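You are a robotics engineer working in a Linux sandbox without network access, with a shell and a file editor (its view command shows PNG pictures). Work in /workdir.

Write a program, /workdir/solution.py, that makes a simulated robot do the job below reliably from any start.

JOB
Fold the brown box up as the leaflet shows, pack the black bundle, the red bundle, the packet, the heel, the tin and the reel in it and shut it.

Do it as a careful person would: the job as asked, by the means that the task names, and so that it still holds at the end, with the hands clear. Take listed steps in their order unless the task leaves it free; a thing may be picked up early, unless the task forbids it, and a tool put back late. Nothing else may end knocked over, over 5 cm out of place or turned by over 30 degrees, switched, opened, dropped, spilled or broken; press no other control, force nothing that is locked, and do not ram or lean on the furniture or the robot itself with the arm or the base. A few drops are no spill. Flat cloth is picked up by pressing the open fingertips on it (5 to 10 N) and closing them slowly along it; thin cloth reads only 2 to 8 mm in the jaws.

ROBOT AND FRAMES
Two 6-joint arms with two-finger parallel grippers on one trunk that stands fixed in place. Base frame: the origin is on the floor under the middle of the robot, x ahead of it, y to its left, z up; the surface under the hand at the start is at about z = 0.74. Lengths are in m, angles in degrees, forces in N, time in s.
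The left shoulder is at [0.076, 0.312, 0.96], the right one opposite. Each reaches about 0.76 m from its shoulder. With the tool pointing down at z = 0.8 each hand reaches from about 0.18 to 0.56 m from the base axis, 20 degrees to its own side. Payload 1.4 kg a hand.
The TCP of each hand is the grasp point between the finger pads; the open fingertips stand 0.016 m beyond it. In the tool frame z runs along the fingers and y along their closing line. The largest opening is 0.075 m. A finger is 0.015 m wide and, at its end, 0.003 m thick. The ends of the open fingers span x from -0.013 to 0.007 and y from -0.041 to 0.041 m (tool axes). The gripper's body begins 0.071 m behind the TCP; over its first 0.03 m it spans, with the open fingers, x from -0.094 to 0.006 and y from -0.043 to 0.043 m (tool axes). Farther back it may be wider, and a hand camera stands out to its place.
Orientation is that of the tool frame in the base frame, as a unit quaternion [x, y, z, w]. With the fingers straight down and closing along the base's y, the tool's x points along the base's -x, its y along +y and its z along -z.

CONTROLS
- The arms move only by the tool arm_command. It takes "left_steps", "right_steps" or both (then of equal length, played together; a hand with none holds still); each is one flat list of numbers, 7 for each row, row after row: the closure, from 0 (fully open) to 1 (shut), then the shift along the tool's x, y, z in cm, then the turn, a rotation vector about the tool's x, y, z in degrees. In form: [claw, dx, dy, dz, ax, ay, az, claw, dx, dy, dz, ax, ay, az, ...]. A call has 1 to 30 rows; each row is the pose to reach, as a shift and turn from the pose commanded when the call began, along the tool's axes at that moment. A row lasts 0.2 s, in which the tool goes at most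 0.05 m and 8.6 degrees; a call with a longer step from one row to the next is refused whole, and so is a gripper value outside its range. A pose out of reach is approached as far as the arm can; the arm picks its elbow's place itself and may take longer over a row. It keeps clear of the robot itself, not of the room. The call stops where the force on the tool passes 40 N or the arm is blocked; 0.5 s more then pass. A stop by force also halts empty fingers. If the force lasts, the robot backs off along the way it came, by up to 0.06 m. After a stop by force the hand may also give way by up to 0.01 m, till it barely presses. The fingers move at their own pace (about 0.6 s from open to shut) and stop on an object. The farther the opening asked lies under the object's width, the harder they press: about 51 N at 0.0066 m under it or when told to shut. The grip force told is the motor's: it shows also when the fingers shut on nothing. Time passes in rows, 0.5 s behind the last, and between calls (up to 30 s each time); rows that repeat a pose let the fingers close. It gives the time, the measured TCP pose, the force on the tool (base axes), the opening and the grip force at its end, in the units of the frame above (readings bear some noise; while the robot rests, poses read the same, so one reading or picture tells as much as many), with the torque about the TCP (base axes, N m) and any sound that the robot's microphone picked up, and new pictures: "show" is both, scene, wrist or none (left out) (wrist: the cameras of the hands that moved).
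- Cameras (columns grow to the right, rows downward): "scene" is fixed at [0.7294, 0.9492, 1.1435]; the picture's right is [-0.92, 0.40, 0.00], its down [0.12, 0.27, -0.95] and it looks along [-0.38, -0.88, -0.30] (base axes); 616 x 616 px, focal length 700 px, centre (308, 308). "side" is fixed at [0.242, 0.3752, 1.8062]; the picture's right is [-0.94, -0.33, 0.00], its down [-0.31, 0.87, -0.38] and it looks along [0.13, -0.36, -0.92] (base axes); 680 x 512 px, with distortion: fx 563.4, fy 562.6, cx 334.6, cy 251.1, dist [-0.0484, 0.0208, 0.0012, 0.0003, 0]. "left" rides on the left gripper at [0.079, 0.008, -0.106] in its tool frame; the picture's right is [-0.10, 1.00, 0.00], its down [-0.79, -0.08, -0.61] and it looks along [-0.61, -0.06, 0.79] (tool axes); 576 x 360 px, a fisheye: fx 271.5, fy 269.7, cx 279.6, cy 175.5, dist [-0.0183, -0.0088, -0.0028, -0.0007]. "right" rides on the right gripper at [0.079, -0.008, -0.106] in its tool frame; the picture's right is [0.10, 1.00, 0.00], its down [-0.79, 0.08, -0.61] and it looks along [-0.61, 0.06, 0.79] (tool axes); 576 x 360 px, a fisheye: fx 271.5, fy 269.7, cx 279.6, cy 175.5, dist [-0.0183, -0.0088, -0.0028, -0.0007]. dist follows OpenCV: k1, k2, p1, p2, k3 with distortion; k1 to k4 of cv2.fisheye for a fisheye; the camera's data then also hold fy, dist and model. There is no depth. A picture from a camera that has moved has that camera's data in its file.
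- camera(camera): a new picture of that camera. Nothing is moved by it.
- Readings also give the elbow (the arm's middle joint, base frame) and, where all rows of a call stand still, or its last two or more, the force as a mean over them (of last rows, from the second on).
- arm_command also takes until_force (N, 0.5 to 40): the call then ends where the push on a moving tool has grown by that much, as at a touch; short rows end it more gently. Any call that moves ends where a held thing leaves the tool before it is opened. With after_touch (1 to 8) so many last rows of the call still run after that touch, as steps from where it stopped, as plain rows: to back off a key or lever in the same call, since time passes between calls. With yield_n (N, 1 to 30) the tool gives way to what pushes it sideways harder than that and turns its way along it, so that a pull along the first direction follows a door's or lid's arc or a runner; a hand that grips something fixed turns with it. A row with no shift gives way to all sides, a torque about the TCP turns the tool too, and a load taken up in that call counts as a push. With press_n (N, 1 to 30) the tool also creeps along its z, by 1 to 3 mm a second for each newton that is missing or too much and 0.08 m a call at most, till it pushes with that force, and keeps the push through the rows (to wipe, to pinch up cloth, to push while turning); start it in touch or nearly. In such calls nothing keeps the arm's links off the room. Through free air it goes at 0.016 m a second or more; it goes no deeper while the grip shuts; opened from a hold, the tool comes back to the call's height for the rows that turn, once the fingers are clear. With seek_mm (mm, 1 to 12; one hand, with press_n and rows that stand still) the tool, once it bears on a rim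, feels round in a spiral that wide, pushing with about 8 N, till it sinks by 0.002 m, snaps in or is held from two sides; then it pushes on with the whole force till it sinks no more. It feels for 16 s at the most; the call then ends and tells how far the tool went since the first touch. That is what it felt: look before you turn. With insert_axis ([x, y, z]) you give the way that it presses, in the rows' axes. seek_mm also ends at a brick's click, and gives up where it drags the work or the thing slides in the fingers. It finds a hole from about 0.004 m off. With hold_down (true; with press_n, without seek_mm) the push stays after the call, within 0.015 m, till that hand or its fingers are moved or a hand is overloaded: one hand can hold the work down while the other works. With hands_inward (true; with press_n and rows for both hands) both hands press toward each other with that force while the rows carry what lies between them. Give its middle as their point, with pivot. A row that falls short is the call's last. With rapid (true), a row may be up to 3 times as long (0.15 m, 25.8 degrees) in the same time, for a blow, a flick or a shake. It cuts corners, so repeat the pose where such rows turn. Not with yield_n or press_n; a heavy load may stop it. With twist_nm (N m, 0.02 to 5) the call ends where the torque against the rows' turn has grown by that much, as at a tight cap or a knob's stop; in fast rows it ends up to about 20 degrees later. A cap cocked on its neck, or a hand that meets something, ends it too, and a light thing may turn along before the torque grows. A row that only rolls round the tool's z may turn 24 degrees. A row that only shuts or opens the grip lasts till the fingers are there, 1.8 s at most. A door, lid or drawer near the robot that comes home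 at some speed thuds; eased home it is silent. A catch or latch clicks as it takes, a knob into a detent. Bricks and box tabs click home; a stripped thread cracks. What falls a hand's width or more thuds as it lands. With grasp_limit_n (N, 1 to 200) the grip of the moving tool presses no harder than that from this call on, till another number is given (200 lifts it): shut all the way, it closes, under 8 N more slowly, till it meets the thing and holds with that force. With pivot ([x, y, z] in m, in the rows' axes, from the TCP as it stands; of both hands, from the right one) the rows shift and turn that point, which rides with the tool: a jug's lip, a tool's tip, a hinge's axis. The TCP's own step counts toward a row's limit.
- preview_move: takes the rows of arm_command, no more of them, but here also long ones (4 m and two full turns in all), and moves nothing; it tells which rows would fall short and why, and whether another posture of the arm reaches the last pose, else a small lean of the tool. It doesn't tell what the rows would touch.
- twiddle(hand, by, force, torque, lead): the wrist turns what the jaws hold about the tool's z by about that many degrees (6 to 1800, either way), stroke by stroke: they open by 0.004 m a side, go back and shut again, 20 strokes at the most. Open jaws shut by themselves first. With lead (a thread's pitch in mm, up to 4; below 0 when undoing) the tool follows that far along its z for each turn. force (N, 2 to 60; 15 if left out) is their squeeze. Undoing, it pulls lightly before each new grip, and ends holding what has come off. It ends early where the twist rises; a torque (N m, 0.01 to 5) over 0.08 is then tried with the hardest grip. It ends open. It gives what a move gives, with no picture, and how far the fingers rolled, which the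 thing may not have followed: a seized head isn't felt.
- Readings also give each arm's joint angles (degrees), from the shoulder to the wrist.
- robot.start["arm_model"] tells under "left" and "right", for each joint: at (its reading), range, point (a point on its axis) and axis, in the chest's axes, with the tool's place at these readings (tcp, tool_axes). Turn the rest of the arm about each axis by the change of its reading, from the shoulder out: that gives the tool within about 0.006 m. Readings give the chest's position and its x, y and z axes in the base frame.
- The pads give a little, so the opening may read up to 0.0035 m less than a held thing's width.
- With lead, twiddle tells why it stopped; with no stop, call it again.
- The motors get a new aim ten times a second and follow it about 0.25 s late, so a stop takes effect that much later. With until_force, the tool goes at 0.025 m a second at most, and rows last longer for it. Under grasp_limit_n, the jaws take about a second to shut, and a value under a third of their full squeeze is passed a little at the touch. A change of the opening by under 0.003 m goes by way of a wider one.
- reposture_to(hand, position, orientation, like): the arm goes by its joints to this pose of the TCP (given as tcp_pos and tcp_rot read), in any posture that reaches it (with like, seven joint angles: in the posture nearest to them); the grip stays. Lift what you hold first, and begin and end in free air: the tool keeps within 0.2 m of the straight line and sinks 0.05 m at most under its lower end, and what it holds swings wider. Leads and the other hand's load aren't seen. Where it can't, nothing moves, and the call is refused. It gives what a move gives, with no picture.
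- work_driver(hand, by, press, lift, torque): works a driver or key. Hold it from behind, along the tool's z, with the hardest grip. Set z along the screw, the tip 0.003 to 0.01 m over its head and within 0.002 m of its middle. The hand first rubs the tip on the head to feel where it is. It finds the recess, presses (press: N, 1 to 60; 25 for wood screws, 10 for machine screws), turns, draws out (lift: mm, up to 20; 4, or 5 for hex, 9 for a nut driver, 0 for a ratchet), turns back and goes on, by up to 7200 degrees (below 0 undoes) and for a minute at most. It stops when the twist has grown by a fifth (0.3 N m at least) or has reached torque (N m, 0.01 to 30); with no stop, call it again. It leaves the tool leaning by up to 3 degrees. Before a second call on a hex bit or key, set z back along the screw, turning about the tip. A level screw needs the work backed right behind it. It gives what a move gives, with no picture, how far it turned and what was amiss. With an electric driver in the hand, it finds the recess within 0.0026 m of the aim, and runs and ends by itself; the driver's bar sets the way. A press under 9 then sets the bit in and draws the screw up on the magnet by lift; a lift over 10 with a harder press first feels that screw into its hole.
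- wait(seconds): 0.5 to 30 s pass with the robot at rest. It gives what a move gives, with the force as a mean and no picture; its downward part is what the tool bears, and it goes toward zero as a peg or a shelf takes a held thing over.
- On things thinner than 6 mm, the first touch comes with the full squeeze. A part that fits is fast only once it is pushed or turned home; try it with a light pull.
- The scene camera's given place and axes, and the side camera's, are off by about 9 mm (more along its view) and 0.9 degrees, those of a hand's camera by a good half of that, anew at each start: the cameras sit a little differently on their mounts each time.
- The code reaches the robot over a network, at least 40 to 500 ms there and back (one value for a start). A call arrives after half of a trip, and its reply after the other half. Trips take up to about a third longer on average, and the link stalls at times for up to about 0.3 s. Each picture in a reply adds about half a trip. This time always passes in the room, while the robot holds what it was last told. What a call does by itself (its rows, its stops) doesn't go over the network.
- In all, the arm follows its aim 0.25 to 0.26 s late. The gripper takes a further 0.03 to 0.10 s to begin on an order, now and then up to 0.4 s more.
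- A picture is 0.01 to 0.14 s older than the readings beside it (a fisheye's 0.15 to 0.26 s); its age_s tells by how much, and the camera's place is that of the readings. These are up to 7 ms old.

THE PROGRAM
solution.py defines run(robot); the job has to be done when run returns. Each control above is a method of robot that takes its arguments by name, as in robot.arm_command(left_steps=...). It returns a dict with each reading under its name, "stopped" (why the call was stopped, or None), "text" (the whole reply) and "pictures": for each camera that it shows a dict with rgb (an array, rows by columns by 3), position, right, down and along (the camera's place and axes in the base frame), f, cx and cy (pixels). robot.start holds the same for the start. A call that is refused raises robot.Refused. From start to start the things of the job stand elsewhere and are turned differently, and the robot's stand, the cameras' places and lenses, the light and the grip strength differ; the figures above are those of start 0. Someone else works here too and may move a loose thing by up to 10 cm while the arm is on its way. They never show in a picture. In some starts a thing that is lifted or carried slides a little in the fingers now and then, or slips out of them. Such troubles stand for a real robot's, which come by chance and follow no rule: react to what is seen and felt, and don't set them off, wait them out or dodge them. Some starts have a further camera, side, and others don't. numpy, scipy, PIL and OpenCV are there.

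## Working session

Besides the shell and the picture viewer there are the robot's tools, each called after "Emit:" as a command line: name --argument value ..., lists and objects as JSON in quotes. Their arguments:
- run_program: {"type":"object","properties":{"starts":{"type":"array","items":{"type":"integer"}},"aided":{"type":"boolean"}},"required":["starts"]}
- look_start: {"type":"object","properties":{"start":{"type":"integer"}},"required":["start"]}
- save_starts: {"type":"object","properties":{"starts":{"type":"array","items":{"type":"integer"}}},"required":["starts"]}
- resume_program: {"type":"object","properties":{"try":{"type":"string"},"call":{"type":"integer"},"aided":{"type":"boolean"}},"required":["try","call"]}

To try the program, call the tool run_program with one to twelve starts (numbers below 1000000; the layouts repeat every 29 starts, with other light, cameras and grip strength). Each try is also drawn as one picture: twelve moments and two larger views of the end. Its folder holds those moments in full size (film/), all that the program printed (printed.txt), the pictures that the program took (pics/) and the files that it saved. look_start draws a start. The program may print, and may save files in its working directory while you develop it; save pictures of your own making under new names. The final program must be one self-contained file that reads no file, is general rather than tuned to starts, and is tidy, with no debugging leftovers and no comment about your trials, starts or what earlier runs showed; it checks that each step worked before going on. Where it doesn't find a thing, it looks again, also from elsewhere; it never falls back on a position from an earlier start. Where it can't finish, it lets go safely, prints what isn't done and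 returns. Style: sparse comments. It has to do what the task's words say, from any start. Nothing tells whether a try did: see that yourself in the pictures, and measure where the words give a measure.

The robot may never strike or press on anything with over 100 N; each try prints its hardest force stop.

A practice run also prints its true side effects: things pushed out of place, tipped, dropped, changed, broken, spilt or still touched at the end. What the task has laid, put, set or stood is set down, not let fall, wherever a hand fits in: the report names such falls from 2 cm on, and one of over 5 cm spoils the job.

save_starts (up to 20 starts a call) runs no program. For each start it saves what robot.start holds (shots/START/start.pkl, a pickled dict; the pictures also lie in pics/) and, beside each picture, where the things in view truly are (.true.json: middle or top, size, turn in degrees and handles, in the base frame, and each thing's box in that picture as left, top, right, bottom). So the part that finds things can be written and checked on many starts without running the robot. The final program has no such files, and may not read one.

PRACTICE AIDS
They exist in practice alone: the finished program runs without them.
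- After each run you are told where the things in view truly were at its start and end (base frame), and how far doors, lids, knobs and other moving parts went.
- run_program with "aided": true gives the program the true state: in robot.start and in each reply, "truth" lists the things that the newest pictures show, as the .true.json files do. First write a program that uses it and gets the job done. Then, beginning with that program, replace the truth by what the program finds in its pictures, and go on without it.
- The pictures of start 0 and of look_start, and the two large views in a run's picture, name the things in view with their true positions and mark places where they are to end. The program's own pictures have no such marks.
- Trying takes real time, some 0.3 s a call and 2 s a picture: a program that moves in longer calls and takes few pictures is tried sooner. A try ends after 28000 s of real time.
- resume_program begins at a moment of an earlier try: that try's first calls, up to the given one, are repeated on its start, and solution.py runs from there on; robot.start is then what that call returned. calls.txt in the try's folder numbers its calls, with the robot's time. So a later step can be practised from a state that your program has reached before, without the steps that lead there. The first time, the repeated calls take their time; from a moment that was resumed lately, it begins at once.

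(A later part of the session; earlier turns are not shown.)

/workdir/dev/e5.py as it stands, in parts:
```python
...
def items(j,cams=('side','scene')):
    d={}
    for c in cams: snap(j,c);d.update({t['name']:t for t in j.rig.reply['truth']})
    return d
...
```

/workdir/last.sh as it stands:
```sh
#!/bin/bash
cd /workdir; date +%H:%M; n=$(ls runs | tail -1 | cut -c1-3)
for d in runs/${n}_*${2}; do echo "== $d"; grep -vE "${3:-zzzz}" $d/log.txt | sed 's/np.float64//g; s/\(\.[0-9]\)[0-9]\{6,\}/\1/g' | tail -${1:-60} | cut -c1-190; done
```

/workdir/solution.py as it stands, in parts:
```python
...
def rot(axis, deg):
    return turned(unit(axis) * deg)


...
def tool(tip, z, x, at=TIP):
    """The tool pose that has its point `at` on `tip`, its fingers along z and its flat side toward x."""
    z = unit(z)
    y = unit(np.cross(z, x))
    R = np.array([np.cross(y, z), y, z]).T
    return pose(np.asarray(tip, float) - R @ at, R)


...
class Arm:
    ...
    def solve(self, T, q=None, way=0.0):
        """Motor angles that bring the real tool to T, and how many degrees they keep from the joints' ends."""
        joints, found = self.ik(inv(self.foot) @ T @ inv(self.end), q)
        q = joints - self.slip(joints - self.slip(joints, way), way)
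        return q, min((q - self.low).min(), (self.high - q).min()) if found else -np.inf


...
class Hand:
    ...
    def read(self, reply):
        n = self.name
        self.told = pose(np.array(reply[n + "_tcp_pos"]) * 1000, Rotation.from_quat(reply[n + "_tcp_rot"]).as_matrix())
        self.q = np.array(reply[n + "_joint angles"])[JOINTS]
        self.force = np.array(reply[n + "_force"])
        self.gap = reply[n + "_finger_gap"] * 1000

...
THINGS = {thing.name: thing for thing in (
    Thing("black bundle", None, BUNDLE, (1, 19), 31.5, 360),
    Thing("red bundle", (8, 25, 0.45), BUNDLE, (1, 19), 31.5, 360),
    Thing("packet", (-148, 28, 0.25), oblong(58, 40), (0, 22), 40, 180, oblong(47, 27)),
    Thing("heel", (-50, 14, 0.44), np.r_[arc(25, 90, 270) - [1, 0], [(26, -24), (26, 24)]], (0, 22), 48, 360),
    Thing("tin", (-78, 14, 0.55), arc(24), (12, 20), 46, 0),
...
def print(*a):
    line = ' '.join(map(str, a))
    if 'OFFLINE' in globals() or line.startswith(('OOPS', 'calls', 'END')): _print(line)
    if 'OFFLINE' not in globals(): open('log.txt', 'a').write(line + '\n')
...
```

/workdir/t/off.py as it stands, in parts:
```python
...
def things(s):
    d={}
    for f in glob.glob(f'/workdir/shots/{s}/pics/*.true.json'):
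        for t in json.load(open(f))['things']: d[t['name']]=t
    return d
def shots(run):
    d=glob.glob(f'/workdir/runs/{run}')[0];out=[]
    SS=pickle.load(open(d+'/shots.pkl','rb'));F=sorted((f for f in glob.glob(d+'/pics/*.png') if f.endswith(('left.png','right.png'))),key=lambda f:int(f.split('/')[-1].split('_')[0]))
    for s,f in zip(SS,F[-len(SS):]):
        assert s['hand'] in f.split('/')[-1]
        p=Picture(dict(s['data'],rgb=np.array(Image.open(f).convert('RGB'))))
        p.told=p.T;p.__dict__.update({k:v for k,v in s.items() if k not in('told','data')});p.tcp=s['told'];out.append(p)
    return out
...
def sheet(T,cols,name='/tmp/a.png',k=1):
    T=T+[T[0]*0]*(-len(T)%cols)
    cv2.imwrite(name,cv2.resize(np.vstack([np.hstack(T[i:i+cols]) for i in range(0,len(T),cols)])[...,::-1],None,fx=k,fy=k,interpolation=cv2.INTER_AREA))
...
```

Emit:
run_program --starts '[11,2,23,0,7,14]' --aided true

```text
start 11: the program ran to its end; ended at 415 s after 253 calls; force stops 0; side effects: none; picture: runs/082_start11/film.png
truly, at the start (base frame, m): brown box middle [0.445, -0.01, 0.741], turned -90.0 degrees; black bundle middle [0.456, 0.185, 0.75], turned -95.0 degrees; brown box inside top [0.446, -0.01, 0.743], turned -90.0 degrees; red bundle middle [0.347, -0.236, 0.75], turned -147.0 degrees; packet middle [0.728, 0.161, 0.751], turned -18.0 degrees; heel middle [0.566, -0.228, 0.751], turned -13.0 degrees; tin middle [0.74, -0.229, 0.75], turned 52.0 degrees; reel middle [0.549, 0.257, 0.755], turned -16.0 degrees; yellow duster middle [0.423, -0.627, 0.74]; brown box right front ear middle [0.339, -0.14, 0.741], turned to -0.0 degrees (shut 90.0, open 0.0); brown box left front ear middle [0.34, 0.122, 0.741], turned to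 -0.0 degrees (shut 90.0, open 0.0)
truly, at the end (base frame, m): brown box middle [0.367, -0.021, 0.741], turned -90.0 degrees; black bundle middle [0.453, 0.225, 0.75], turned -161.0 degrees; brown box inside top [0.368, -0.021, 0.743], turned -90.0 degrees; red bundle middle [0.343, -0.286, 0.75], turned -90.0 degrees; packet middle [0.535, 0.203, 0.751], turned -18.0 degrees; heel middle [0.513, -0.236, 0.751], turned -13.0 degrees; tin middle [0.75, -0.227, 0.75], turned 52.0 degrees; reel middle [0.522, 0.259, 0.755], turned -17.0 degrees; brown box right lid wing middle [0.572, -0.142, 0.742], turned to 0.0 degrees (shut 90.0, open 0.0); brown box lid flap middle [0.663, -0.021, 0.742], turned to 0.0 degrees (shut 90.0, open 0.0); brown box lid middle [0.569, -0.021, 0.742], turned to -0.1 degrees (shut 90.0, open 0.0); brown box right back ear middle [0.47, -0.152, 0.742], turned to 0.1 degrees (shut 90.0, open 0.0); brown box left side middle [0.366, 0.11, 0.742], turned to 0.1 degrees (shut 90.0, open 0.0); brown box left front ear middle [0.261, 0.11, 0.742], turned to 0.0 degrees (shut 90.0, open 0.0); leaflet middle [0.934, 0.002, 0.873], turned -89.0 degrees; brown box left back ear middle [0.47, 0.11, 0.742], turned to 0.1 degrees (shut 90.0, open 0.0)
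truly, parts that move: brown box right front ear turns from 90 (shut) to 0 (open) degrees: -0 at the start, -0 to -0 on the way, 0 at the end; brown box left front ear turns from 90 (shut) to 0 (open) degrees: -0 at the start, -0 to -0 on the way, 0 at the end; brown box right side turns from 90 (shut) to 0 (open) degrees: 0 at the start, 0 to 0.1 on the way, 0.1 at the end; brown box left side turns from 90 (shut) to 0 (open) degrees: 0 at the start, 0 to 0.1 on the way, 0.1 at the end; brown box wall top turns from 90 (shut) to 0 (open) degrees: -0 at the start, -0 to -0 on the way, 0 at the end; brown box inner wall turns from 90 (shut) to 0 (open) degrees: -0 at the start, -0 to -0 on the way, -0 at the end; brown box front wall turns from 90 (shut) to 0 (open) degrees: -0 at the start, -0 to -0 on the way, -0 at the end; brown box right back ear turns from 90 (shut) to 0 (open) degrees: 0 at the start, 0 to 0.1 on the way, 0.1 at the end
OOPS Failed('the tin could not be moved') ['stages:2068', 'prepare:1717', 'clear_away:1703', 'bring:1632']
calls 253 pics 100 real 369 cpu 48 start 03:07:23

start 2: the program ran to its end; ended at 429 s after 244 calls; force stops 0; side effects: none; picture: runs/082_start2/film.png
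truly, at the start (base frame, m): brown box middle [0.409, 0.034, 0.741], turned -59.0 degrees; black bundle middle [0.325, 0.266, 0.75], turned -65.0 degrees; brown box inside top [0.41, 0.035, 0.743], turned -59.0 degrees; red bundle middle [0.308, -0.223, 0.75], turned -178.0 degrees; packet middle [0.697, 0.256, 0.751], turned -81.0 degrees; heel middle [0.626, -0.196, 0.751], turned 1.0 degrees; tin middle [0.503, -0.239, 0.75], turned -160.0 degrees; reel middle [0.445, 0.285, 0.755], turned 174.0 degrees; brown box left back ear middle [0.431, 0.2, 0.741], turned to 0.0 degrees (shut 90.0, open 0.0); brown box left side middle [0.342, 0.147, 0.741], turned to 0.0 degrees (shut 90.0, open 0.0); brown box left lid wing middle [0.524, 0.243, 0.741], turned to 0.0 degrees (shut 90.0, open 0.0); brown box left front ear middle [0.252, 0.094, 0.741], turned to -0.0 degrees (shut 90.0, open 0.0); brown box back wall middle [0.498, 0.087, 0.741], turned to -0.0 degrees (shut 90.0, open 0.0); yellow duster middle [0.373, -0.576, 0.74]; brown box lid middle [0.583, 0.137, 0.741], turned to 0.0 degrees (shut 90.0, open 0.0); brown box front wall middle [0.32, -0.018, 0.741], turned to -0.0 degrees (shut 90.0, open 0.0)
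truly, at the end (base frame, m): brown box middle [0.357, 0.026, 0.741], turned -87.0 degrees; black bundle middle [0.325, 0.266, 0.75], turned -65.0 degrees; brown box inside top [0.358, 0.026, 0.743], turned -87.0 degrees; red bundle middle [0.308, -0.223, 0.75], turned -178.0 degrees; packet middle [0.518, 0.242, 0.751], turned -84.0 degrees; heel middle [0.405, -0.243, 0.751], turned -90.0 degrees; tin middle [0.503, -0.239, 0.75], turned -160.0 degrees; reel middle [0.48, 0.307, 0.755], turned 122.0 degrees; brown box left side middle [0.349, 0.157, 0.742], turned to 0.1 degrees (shut 90.0, open 0.0); brown box left front ear middle [0.244, 0.151, 0.742], turned to 0.0 degrees (shut 90.0, open 0.0); brown box left back ear middle [0.452, 0.163, 0.742], turned to 0.1 degrees (shut 90.0, open 0.0); brown box right side middle [0.364, -0.105, 0.742], turned to 0.1 degrees (shut 90.0, open 0.0); brown box right front ear middle [0.259, -0.111, 0.742], turned to -0.0 degrees (shut 90.0, open 0.0); brown box right back ear middle [0.467, -0.099, 0.742], turned to 0.2 degrees (shut 90.0, open 0.0); brown box left lid wing middle [0.555, 0.158, 0.742], turned to 0.0 degrees (shut 90.0, open 0.0); brown box front wall middle [0.253, 0.02, 0.742], turned to 0.0 degrees (shut 90.0, open 0.0)
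truly, parts that move: brown box left back ear turns from 90 (shut) to 0 (open) degrees: 0 at the start, 0 to 0.1 on the way, 0.1 at the end; brown box left side turns from 90 (shut) to 0 (open) degrees: 0 at the start, 0 to 0.1 on the way, 0.1 at the end; brown box left lid wing turns from 90 (shut) to 0 (open) degrees: 0 at the start, 0 to 0 on the way, 0 at the end; brown box left front ear turns from 90 (shut) to 0 (open) degrees: -0 at the start, -0 to -0 on the way, 0 at the end; brown box back wall turns from 90 (shut) to 0 (open) degrees: -0 at the start, -0 to 0.2 on the way, 0.1 at the end; brown box lid turns from 90 (shut) to 0 (open) degrees: 0 at the start, -0.2 to 0 on the way, -0.1 at the end; brown box front wall turns from 90 (shut) to 0 (open) degrees: -0 at the start, -0 to 0.2 on the way, 0 at the end; brown box right front ear turns from 90 (shut) to 0 (open) degrees: -0 at the start, -0 to -0 on the way, -0 at the end
OOPS Failed('the blank could not be put in place') ['stages:2068', 'prepare:1725']
calls 244 pics 105 real 412 cpu 60 start 03:06:54

start 23: the program ran to its end; ended at 202 s after 108 calls; force stops 0; side effects: fb box is still touched; picture: runs/082_start23/film.png
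truly, at the start (base frame, m): brown box middle [0.429, -0.105, 0.741], turned -91.0 degrees; black bundle middle [0.298, 0.128, 0.75], turned 73.0 degrees; brown box inside top [0.431, -0.105, 0.743], turned -91.0 degrees; red bundle middle [0.415, -0.344, 0.75], turned -152.0 degrees; packet middle [0.61, 0.076, 0.751], turned -44.0 degrees; heel middle [0.277, -0.389, 0.751], turned -169.0 degrees; tin middle [0.661, -0.352, 0.75], turned 41.0 degrees; reel middle [0.472, 0.095, 0.755], turned 97.0 degrees; brown box right front ear middle [0.322, -0.233, 0.741], turned to -0.0 degrees (shut 90.0, open 0.0); brown box right side middle [0.427, -0.236, 0.741], turned to 0.0 degrees (shut 90.0, open 0.0); brown box right back ear middle [0.53, -0.238, 0.741], turned to 0.0 degrees (shut 90.0, open 0.0); brown box front wall middle [0.326, -0.103, 0.741], turned to -0.0 degrees (shut 90.0, open 0.0); brown box wall top middle [0.298, -0.102, 0.741], turned to -0.0 degrees (shut 90.0, open 0.0); brown box inner wall middle [0.27, -0.101, 0.741], turned to -0.0 degrees (shut 90.0, open 0.0); brown box back wall middle [0.533, -0.107, 0.741], turned to -0.0 degrees (shut 90.0, open 0.0); brown box right lid wing middle [0.632, -0.23, 0.741], turned to 0.0 degrees (shut 90.0, open 0.0)
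truly, at the end (base frame, m): brown box middle [0.357, -0.04, 0.741], turned -93.0 degrees; black bundle middle [0.295, 0.188, 0.75], turned 20.0 degrees; brown box inside top [0.359, -0.04, 0.743], turned -93.0 degrees; red bundle middle [0.415, -0.344, 0.75], turned -152.0 degrees; packet middle [0.601, 0.125, 0.751], turned -61.0 degrees; heel middle [0.277, -0.389, 0.751], turned -169.0 degrees; tin middle [0.661, -0.352, 0.75], turned 41.0 degrees; reel middle [0.495, 0.163, 0.755], turned 119.0 degrees; brown box left back ear middle [0.468, 0.085, 0.742], turned to 0.1 degrees (shut 90.0, open 0.0); brown box right back ear middle [0.453, -0.177, 0.742], turned to 0.2 degrees (shut 90.0, open 0.0); brown box left side middle [0.365, 0.091, 0.742], turned to 0.1 degrees (shut 90.0, open 0.0); brown box right side middle [0.35, -0.171, 0.742], turned to 0.1 degrees (shut 90.0, open 0.0); brown box back wall middle [0.461, -0.046, 0.742], turned to 0.1 degrees (shut 90.0, open 0.0); brown box right lid wing middle [0.556, -0.172, 0.742], turned to 0.0 degrees (shut 90.0, open 0.0); brown box left lid wing middle [0.569, 0.069, 0.742], turned to 0.1 degrees (shut 90.0, open 0.0); brown box lid middle [0.559, -0.051, 0.742], turned to -0.1 degrees (shut 90.0, open 0.0)
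truly, parts that move: brown box right front ear turns from 90 (shut) to 0 (open) degrees: -0 at the start, -0 to -0 on the way, -0 at the end; brown box right side turns from 90 (shut) to 0 (open) degrees: 0 at the start, 0 to 0.1 on the way, 0.1 at the end; brown box right back ear turns from 90 (shut) to 0 (open) degrees: 0 at the start, 0 to 0.2 on the way, 0.2 at the end; brown box front wall turns from 90 (shut) to 0 (open) degrees: -0 at the start, -0 to -0 on the way, -0 at the end; brown box wall top turns from 90 (shut) to 0 (open) degrees: -0 at the start, -0 to -0 on the way, -0 at the end; brown box inner wall turns from 90 (shut) to 0 (open) degrees: -0 at the start, -0 to -0 on the way, -0 at the end; brown box back wall turns from 90 (shut) to 0 (open) degrees: -0 at the start, -0 to 0.1 on the way, 0.1 at the end; brown box right lid wing turns from 90 (shut) to 0 (open) degrees: 0 at the start, 0 to 0 on the way, 0 at the end
OOPS Stopped('left hand out of reach, approached as far as the arm can: row 3 (row 3: the arm would meet the other arm; short by 0.009 m and 2.0 degrees)') ['stages:2068', 'prepare:1722', 'slide_blank:1699', 'move:457', 'play:495']
calls 108 pics 47 real 195 cpu 31 start 03:07:20

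start 0: the program ran to its end; ended at 161 s after 93 calls; force stops 0; side effects: none; picture: runs/082_start0/film.png
truly, at the start (base frame, m): brown box middle [0.304, 0.002, 0.741], turned -93.0 degrees; black bundle middle [0.366, 0.256, 0.75], turned 17.0 degrees; brown box inside top [0.306, 0.002, 0.743], turned -93.0 degrees; red bundle middle [0.257, -0.262, 0.75], turned -96.0 degrees; packet middle [0.507, 0.242, 0.751], turned 58.0 degrees; heel middle [0.569, -0.205, 0.751], turned -49.0 degrees; tin middle [0.361, -0.246, 0.75], turned -85.0 degrees; reel middle [0.651, 0.275, 0.755], turned 37.0 degrees; brown box right side middle [0.298, -0.129, 0.741], turned to 0.0 degrees (shut 90.0, open 0.0); brown box right front ear middle [0.193, -0.124, 0.741], turned to -0.0 degrees (shut 90.0, open 0.0); brown box right back ear middle [0.401, -0.134, 0.741], turned to 0.0 degrees (shut 90.0, open 0.0); brown box front wall middle [0.201, 0.007, 0.741], turned to -0.0 degrees (shut 90.0, open 0.0); brown box back wall middle [0.408, -0.003, 0.741], turned to -0.0 degrees (shut 90.0, open 0.0); brown box wall top middle [0.173, 0.008, 0.741], turned to -0.0 degrees (shut 90.0, open 0.0); brown box right lid wing middle [0.504, -0.129, 0.741], turned to 0.0 degrees (shut 90.0, open 0.0); brown box inner wall middle [0.145, 0.009, 0.741], turned to -0.0 degrees (shut 90.0, open 0.0)
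truly, at the end (base frame, m): brown box middle [0.304, 0.002, 0.741], turned -93.0 degrees; black bundle middle [0.367, 0.287, 0.75], turned 90.0 degrees; brown box inside top [0.306, 0.002, 0.743], turned -93.0 degrees; red bundle middle [0.257, -0.262, 0.75], turned -96.0 degrees; packet middle [0.507, 0.242, 0.751], turned 58.0 degrees; heel middle [0.569, -0.205, 0.751], turned -49.0 degrees; tin middle [0.361, -0.246, 0.75], turned -85.0 degrees; reel middle [0.651, 0.275, 0.755], turned 37.0 degrees; brown box left back ear middle [0.414, 0.128, 0.741], turned to 0.0 degrees (shut 90.0, open 0.0); brown box left side middle [0.31, 0.133, 0.741], turned to 0.0 degrees (shut 90.0, open 0.0); brown box back wall middle [0.408, -0.003, 0.741], turned to -0.0 degrees (shut 90.0, open 0.0); brown box right back ear middle [0.401, -0.134, 0.741], turned to 0.0 degrees (shut 90.0, open 0.0); brown box right side middle [0.298, -0.129, 0.741], turned to 0.0 degrees (shut 90.0, open 0.0); brown box left lid wing middle [0.515, 0.113, 0.741], turned to 0.0 degrees (shut 90.0, open 0.0); brown box lid middle [0.506, -0.008, 0.741], turned to 0.0 degrees (shut 90.0, open 0.0); brown box right lid wing middle [0.504, -0.129, 0.741], turned to 0.0 degrees (shut 90.0, open 0.0)
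truly, parts that move: brown box right side turns from 90 (shut) to 0 (open) degrees: 0 at the start, 0 to 0 on the way, 0 at the end; brown box right front ear turns from 90 (shut) to 0 (open) degrees: -0 at the start, -0 to -0 on the way, -0 at the end; brown box right back ear turns from 90 (shut) to 0 (open) degrees: 0 at the start, 0 to 0 on the way, 0 at the end; brown box front wall turns from 90 (shut) to 0 (open) degrees: -0 at the start, -0 to -0 on the way, -0 at the end; brown box back wall turns from 90 (shut) to 0 (open) degrees: -0 at the start, -0 to -0 on the way, -0 at the end; brown box wall top turns from 90 (shut) to 0 (open) degrees: -0 at the start, -0 to -0 on the way, -0 at the end; brown box right lid wing turns from 90 (shut) to 0 (open) degrees: 0 at the start, 0 to 0 on the way, 0 at the end; brown box inner wall turns from 90 (shut) to 0 (open) degrees: -0 at the start, -0 to -0 on the way, -0 at the end
OOPS Stopped('right hand out of reach, approached as far as the arm can: row 10 (row 10: the arm would meet the other arm; short by 0.018 m and 1.0 degrees)') ['slide_blank:1684', 'travel:1060', '_go2:2039', 'go:1036', 'move:457', 'play:495']
calls 93 pics 45 real 174 cpu 29 start 03:06:56

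start 7: the program ran to its end; ended at 211 s after 148 calls; force stops 0; side effects: none; picture: runs/082_start7/film.png
truly, at the start (base frame, m): brown box middle [0.41, -0.048, 0.741], turned -116.0 degrees; black bundle middle [0.661, 0.072, 0.75], turned -74.0 degrees; brown box inside top [0.412, -0.049, 0.743], turned -116.0 degrees; red bundle middle [0.295, -0.308, 0.75], turned -157.0 degrees; packet middle [0.394, 0.188, 0.751], turned -21.0 degrees; heel middle [0.389, -0.306, 0.751], turned -108.0 degrees; tin middle [0.665, -0.325, 0.75], turned 37.0 degrees; reel middle [0.206, 0.162, 0.755], turned -60.0 degrees; brown box inner wall middle [0.267, 0.02, 0.741], turned to -0.0 degrees (shut 90.0, open 0.0); brown box right side middle [0.353, -0.167, 0.741], turned to 0.0 degrees (shut 90.0, open 0.0); brown box wall top middle [0.291, 0.008, 0.741], turned to -0.0 degrees (shut 90.0, open 0.0); brown box front wall middle [0.316, -0.004, 0.741], turned to -0.0 degrees (shut 90.0, open 0.0); brown box right back ear middle [0.447, -0.211, 0.741], turned to 0.0 degrees (shut 90.0, open 0.0); brown box right front ear middle [0.259, -0.121, 0.741], turned to -0.0 degrees (shut 90.0, open 0.0); brown box left front ear middle [0.372, 0.115, 0.741], turned to -0.0 degrees (shut 90.0, open 0.0); brown box left side middle [0.467, 0.07, 0.741], turned to 0.0 degrees (shut 90.0, open 0.0)
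truly, at the end (base frame, m): brown box middle [0.41, -0.048, 0.741], turned -116.0 degrees; black bundle middle [0.661, 0.072, 0.75], turned -74.0 degrees; brown box inside top [0.412, -0.049, 0.743], turned -116.0 degrees; red bundle middle [0.295, -0.308, 0.75], turned -157.0 degrees; packet middle [0.394, 0.188, 0.751], turned -21.0 degrees; heel middle [0.389, -0.306, 0.751], turned -108.0 degrees; tin middle [0.665, -0.325, 0.75], turned 37.0 degrees; reel middle [0.206, 0.162, 0.755], turned -60.0 degrees; brown box inner wall middle [0.267, 0.02, 0.741], turned to -0.0 degrees (shut 90.0, open 0.0); brown box left front ear middle [0.372, 0.115, 0.741], turned to -0.0 degrees (shut 90.0, open 0.0); brown box wall top middle [0.291, 0.008, 0.741], turned to -0.0 degrees (shut 90.0, open 0.0); brown box front wall middle [0.316, -0.004, 0.741], turned to -0.0 degrees (shut 90.0, open 0.0); brown box right side middle [0.353, -0.167, 0.741], turned to 0.0 degrees (shut 90.0, open 0.0); brown box left side middle [0.467, 0.07, 0.741], turned to 0.0 degrees (shut 90.0, open 0.0); brown box right back ear middle [0.447, -0.211, 0.741], turned to 0.0 degrees (shut 90.0, open 0.0); brown box right front ear middle [0.259, -0.121, 0.741], turned to -0.0 degrees (shut 90.0, open 0.0)
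truly, parts that move: brown box inner wall turns from 90 (shut) to 0 (open) degrees: -0 at the start, -0 to -0 on the way, -0 at the end; brown box right side turns from 90 (shut) to 0 (open) degrees: 0 at the start, 0 to 0 on the way, 0 at the end; brown box wall top turns from 90 (shut) to 0 (open) degrees: -0 at the start, -0 to -0 on the way, -0 at the end; brown box front wall turns from 90 (shut) to 0 (open) degrees: -0 at the start, -0 to -0 on the way, -0 at the end; brown box right back ear turns from 90 (shut) to 0 (open) degrees: 0 at the start, 0 to 0 on the way, 0 at the end; brown box right front ear turns from 90 (shut) to 0 (open) degrees: -0 at the start, -0 to -0 on the way, -0 at the end; brown box left front ear turns from 90 (shut) to 0 (open) degrees: -0 at the start, -0 to -0 on the way, -0 at the end; brown box left side turns from 90 (shut) to 0 (open) degrees: 0 at the start, 0 to 0 on the way, 0 at the end
OOPS Failed('the reel could not be moved') ['stages:2068', 'prepare:1717', 'clear_away:1706', 'bring:1632']
calls 148 pics 83 real 232 cpu 30 start 03:06:56

start 14: the program ran to its end; ended at 275 s after 136 calls; force stops 0; side effects: fb box is still touched; picture: runs/082_start14/film.png
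truly, at the start (base frame, m): brown box middle [0.372, -0.05, 0.741], turned -87.0 degrees; black bundle middle [0.31, 0.175, 0.75], turned 49.0 degrees; brown box inside top [0.373, -0.049, 0.743], turned -87.0 degrees; red bundle middle [0.593, -0.351, 0.75], turned 178.0 degrees; packet middle [0.531, 0.132, 0.751], turned 16.0 degrees; heel middle [0.513, -0.257, 0.751], turned 14.0 degrees; tin middle [0.375, -0.325, 0.75], turned 39.0 degrees; reel middle [0.673, 0.118, 0.755], turned 134.0 degrees; yellow duster middle [0.323, -0.677, 0.74]; brown box right front ear middle [0.275, -0.187, 0.741], turned to -0.0 degrees (shut 90.0, open 0.0); brown box right side middle [0.38, -0.18, 0.741], turned to 0.0 degrees (shut 90.0, open 0.0); brown box left front ear middle [0.259, 0.075, 0.741], turned to -0.0 degrees (shut 90.0, open 0.0); brown box left side middle [0.364, 0.081, 0.741], turned to 0.0 degrees (shut 90.0, open 0.0); grey heel lift middle [0.592, 0.63, 0.744], turned -94.0 degrees
truly, at the end (base frame, m): brown box middle [0.359, -0.024, 0.741], turned -89.0 degrees; black bundle middle [0.3, 0.193, 0.75], turned 21.0 degrees; brown box inside top [0.361, -0.024, 0.743], turned -89.0 degrees; red bundle middle [0.593, -0.351, 0.75], turned 178.0 degrees; packet middle [0.513, 0.194, 0.751], turned 1.0 degrees; heel middle [0.513, -0.257, 0.751], turned 14.0 degrees; tin middle [0.375, -0.325, 0.75], turned 39.0 degrees; reel middle [0.673, 0.118, 0.755], turned 134.0 degrees; brown box left back ear middle [0.461, 0.108, 0.742], turned to 0.1 degrees (shut 90.0, open 0.0); brown box right back ear middle [0.464, -0.154, 0.742], turned to 0.1 degrees (shut 90.0, open 0.0); brown box left side middle [0.357, 0.107, 0.742], turned to 0.1 degrees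 (shut 90.0, open 0.0); brown box right side middle [0.36, -0.155, 0.742], turned to 0.1 degrees (shut 90.0, open 0.0); brown box back wall middle [0.463, -0.023, 0.742], turned to 0.1 degrees (shut 90.0, open 0.0); brown box left lid wing middle [0.563, 0.099, 0.742], turned to 0.0 degrees (shut 90.0, open 0.0); brown box right lid wing middle [0.566, -0.142, 0.742], turned to 0.0 degrees (shut 90.0, open 0.0); brown box lid middle [0.561, -0.022, 0.742], turned to -0.1 degrees (shut 90.0, open 0.0)
truly, parts that move: brown box right front ear turns from 90 (shut) to 0 (open) degrees: -0 at the start, -0 to -0 on the way, -0 at the end; brown box right side turns from 90 (shut) to 0 (open) degrees: 0 at the start, 0 to 0.1 on the way, 0.1 at the end; brown box left front ear turns from 90 (shut) to 0 (open) degrees: -0 at the start, -0 to -0 on the way, -0 at the end; brown box left side turns from 90 (shut) to 0 (open) degrees: 0 at the start, 0 to 0.1 on the way, 0.1 at the end; brown box front wall turns from 90 (shut) to 0 (open) degrees: -0 at the start, -0 to -0 on the way, -0 at the end; brown box wall top turns from 90 (shut) to 0 (open) degrees: -0 at the start, -0 to -0 on the way, -0 at the end; brown box right back ear turns from 90 (shut) to 0 (open) degrees: 0 at the start, 0 to 0.1 on the way, 0.1 at the end; brown box inner wall turns from 90 (shut) to 0 (open) degrees: -0 at the start, -0 to -0 on the way, -0 at the end
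OOPS Stopped('left hand out of reach, approached as far as the arm can: row 2 (row 2: the arm would meet the other arm; short by 0.015 m and 3.0 degrees)') ['stages:2068', 'prepare:1722', 'slide_blank:1699', 'move:457', 'play:495']
calls 136 pics 56 real 248 cpu 36 start 03:06:56
```

```bash
cd /workdir && for s in 11 2 7; do ./last.sh 32 _start$s 'OOPS|calls' | cut -c1-150; done
```

```text
03:14
== runs/082_*_start11
03:14
== runs/082_*_start2
03:14
== runs/082_*_start7grep: runs/082_*_start11/log.txt: No such file or directory
grep: runs/082_*_start2/log.txt: No such file or directory
grep: runs/082_*_start7/log.txt: No such file or directory
```

```bash
cd /workdir && for s in 11 2 7; do ./last.sh 30 start$s 'OOPS|calls' | cut -c1-150; done
```

```text
03:14
== runs/082_start11
#74 look calibrate lr n179 s0.99 box err [0, 0, 0] 0 
#80 pick right red bundle g74.9/32.1 (445,-10) y0 t0 
#91 pick left black bundle g32.3/74.7 (445,-10) y0 t0 
#98 look prepare lr n177 s0.99 box err [0, -1, 0] -0 
#102 look slide_blank lr n86 s1.00 box err [-1, -2, 0] -0 
#107 slide_blank  g0.0/0.0 (367,-21) y0 t0 
#118 look prepare lr n183 s1.00 box err [-2, -2, 0] 0 
#125 drag left reel g0.0/75.0 (367,-21) y0 t0 
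#134 drag right heel g75.0/0.0 (367,-21) y0 t0 
#147 drag left packet g0.2/75.1 (367,-21) y0 t0 
   OFF 155 right 25 mm 1.8 deg [ 5.3 70.8 38.9 30.7 88.6 -1.4] [-0.5  0.5 -1. ]
#155 drag right tin g75.1/0.0 (367,-21) y0 t0 
   OFF 172 right 25 mm 1.7 deg [ 4.9 70.1 40.3 30.  88.5 -1.4] [-0.4  0.1 -1.1]
#172 drag right tin g75.1/0.0 (367,-21) y0 t0 
   OFF 189 right 26 mm 1.8 deg [ 5.1 69.8 40.7 29.8 88.6 -1.4] [ 0.   0.  -1.5]
#189 drag right tin g75.1/0.1 (367,-21) y0 t0 
#205 drag right tin g75.1/0.2 (367,-21) y0 t0 
#221 drag right tin g75.1/0.1 (367,-21) y0 t0 
#237 drag right tin g75.1/0.0 (367,-21) y0 t0 
#253 drag right tin g75.1/0.2 (367,-21) y0 t0 
03:14
== runs/082_start2
#74 look calibrate lr n178 s0.98 box err [0, 0, 0] -0 
#80 pick left reel g32.7/74.7 (409,34) y31 t0 
#87 look prepare lr n185 s0.98 box err [1, 0, 0] -0 
#91 look slide_blank lr n83 s0.99 box err [-1, 0, 0] -0 
#99 slide_blank  g0.2/0.0 (383,19) y17 t0 
#110 look prepare lr n180 s0.99 box err [0, 0, 0] -0 
#112 look prepare lr n179 s0.99 box err [-1, 0, 0] -0 
#116 look slide_blank lr n71 s1.00 box err [-2, -1, 0] -0 
#124 slide_blank  g0.0/0.0 (367,22) y9 t0 
#135 look prepare lr n180 s0.99 box err [-3, 0, 0] -0 
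#137 look prepare lr n179 s0.99 box err [-2, 0, 0] -0 
#141 look slide_blank lr n71 s1.00 box err [-3, -1, 0] -0 
#149 slide_blank  g0.0/0.2 (360,25) y5 t0 
#160 look prepare lr n181 s1.00 box err [-2, 0, 0] 0 
#162 look prepare lr n182 s1.00 box err [-2, -1, 0] 0 
#166 look slide_blank lr n69 s1.00 box err [-1, -1, 0] 0 
#173 slide_blank  g0.0/0.0 (357,26) y3 t0 
#184 look prepare lr n183 s1.00 box err [-2, -1, 0] 1 
#194 drag right heel g75.0/0.0 (357,26) y3 t0 
#202 pick right heel g75.0/49.2 (357,26) y3 t0 
#218 drag left packet g0.0/75.0 (357,26) y3 t0 
#221 look prepare lr n182 s1.00 box err [-1, -1, 0] 1 
#225 look slide_blank lr n71 s1.00 box err [-2, -2, 0] 1 
#233 slide_blank  g0.0/0.1 (357,26) y3 t0 
#244 look prepare lr n183 s1.00 box err [-3, -1, 0] 0 
03:14
== runs/082_start7
#74 look calibrate lr n173 s0.99 box err [0, 0, 0] 0 
#76 drag left reel g0.0/74.8 (410,-48) y-26 t0 
#88 drag left reel g0.0/74.8 (410,-48) y-26 t0 
#100 drag left reel g0.0/74.8 (410,-48) y-26 t0 
#112 drag left reel g0.4/74.8 (410,-48) y-26 t0 
#124 drag left reel g0.0/74.8 (410,-48) y-26 t0 
#136 drag left reel g0.0/74.8 (410,-48) y-26 t0 
#148 drag left reel g0.0/74.8 (410,-48) y-26 t0 
```

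```bash
cd /workdir && awk '/def slide_blank/{f=1} /def clear_away/{f=0} f' runs/079_start2/solution.py | head -14; grep -h slide_blank runs/079_start*/log.txt | grep -v look; ls runs/082_start7/pics | sed -n '40,46p' | tr '\n' ' '; python3 - <<'E'
exec(open('/workdir/t/off.py').read())
R=[]
for s in range(29):
    for n,t in things(s).items():
        if n in THINGS:
            c=np.array(t['centre'])*1000;R.append((round(np.hypot(c[0]-60,abs(c[1])-300)),round(c[0]),s,n))
print(sorted(R)[-8:]);print(sorted(R,key=lambda r:r[1])[:10])
arm=HH['right'].arm
for tilt in (44,48,52,56):
    for r in range(660,740,2):
        q,room=arm.solve(tool([60+r,-300,760],rot(Y,-tilt)@-Z,-X))
        if room<0: break
    print(tilt,r-2,q.round())
print(arm.points[0],arm.low,arm.high)
E
```

```text
    def slide_blank(self):
        """Slides the flat blank home under the fingertips of both hands."""
        def at(hand, box, z):
            return self.at(hand, MIRROR[hand] * apply(box, MIRROR[hand] * [-68, 97, z]), *lean(0, 8), frame=np.eye(4))

        for hand in HANDS:
            self.travel(hand, at(hand, self.box, 40), 0)
        self.look()
        self.rig.move(**{h: [Step(at(h, self.box, 25), pace=12), Step(at(h, self.box, 1), pace=6),
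                             Step(at(h, self.box, 0), push=-6 * Z, rows=2)] for h in HANDS})
        far, turn = apart(self.box, self.home)
        path = [blend(flat(self.box), self.home, t) for t in np.linspace(0, 1, int(far / 8 + turn / 4) + 2)[1:]]
        pulls = dict.fromkeys(HANDS, np.zeros(3))
        for _ in range(6):
#92 !! slide_blank left hand out of reach, approached as far as the arm can: row 6 (row 6: the arm would meet the robot's body; short by 0.003 m and 0.0 degrees) (304,2) y-3 t0 
OOPS Stopped("left hand out of reach, approached as far as the arm can: row 6 (row 6: the arm would meet the robot's body; short by 0.003 m and 0.0 degrees)") ['run:1822', 'prepare:1693', 'slide_blank:1657', 'move:454', 'play:492']
#108 slide_blank  g0.2/0.0 (371,-17) y0 t0 
#131 slide_blank  g0.0/0.0 (360,-20) y-2 t0 
#99 slide_blank  g0.0/0.0 (367,24) y7 t0 
#124 slide_blank  g0.0/0.0 (356,22) y0 t0 
033_left.png 036_left.json 036_left.png 038_left.json 038_left.png 041_left.json 041_left.png [(613, 650, 12, 'reel'), (614, 668, 1, 'tin'), (624, 680, 10, 'heel'), (639, 673, 14, 'reel'), (639, 697, 2, 'packet'), (643, 661, 7, 'black bundle'), (682, 728, 11, 'packet'), (684, 740, 11, 'tin')]
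[(201, 206, 7, 'reel'), (192, 225, 21, 'black bundle'), (196, 226, 1, 'reel'), (167, 227, 6, 'red bundle'), (202, 230, 25, 'black bundle'), (177, 236, 25, 'tin'), (232, 246, 20, 'black bundle'), (206, 253, 16, 'red bundle'), (241, 255, 19, 'black bundle'), (206, 255, 28, 'reel')]
44 678 [ 0. 89. 11. 35. 90.  0.]
48 692 [ 0. 88. 16. 28. 90.  0.]
52 706 [ 0. 90. 16. 23. 90.  0.]
56 720 [ 0. 93. 12. 19. 90.  0.]
[  60.  -300.1  919. ] [-148.  -88.   18.  -88.    2. -118.] [173. 118. 175.  88. 178. 118.]
```

```bash
cd /workdir && ls runs/082_start7/pics/*.png | xargs -n1 basename | sed -n '40,43p' | tr '\n' ' '; python3 - <<'E'
exec(open('/workdir/t/off.py').read())
P=shots('082_start7');a=[p for p in P if 74<p.call<=76];print([p.call for p in a])
Q=shots('082_start11');b=[p for p in Q if 147<p.call<=155];print([p.call for p in b])
c=[p for p in shots('082_start2') if p.call in(90,91)]
sheet([p.rgb for p in a[:1]+b[-1:]+c],2)
E
```

```text
082_right.png 085_right.png 088_right.png 089_left.png [76]
[150]
```

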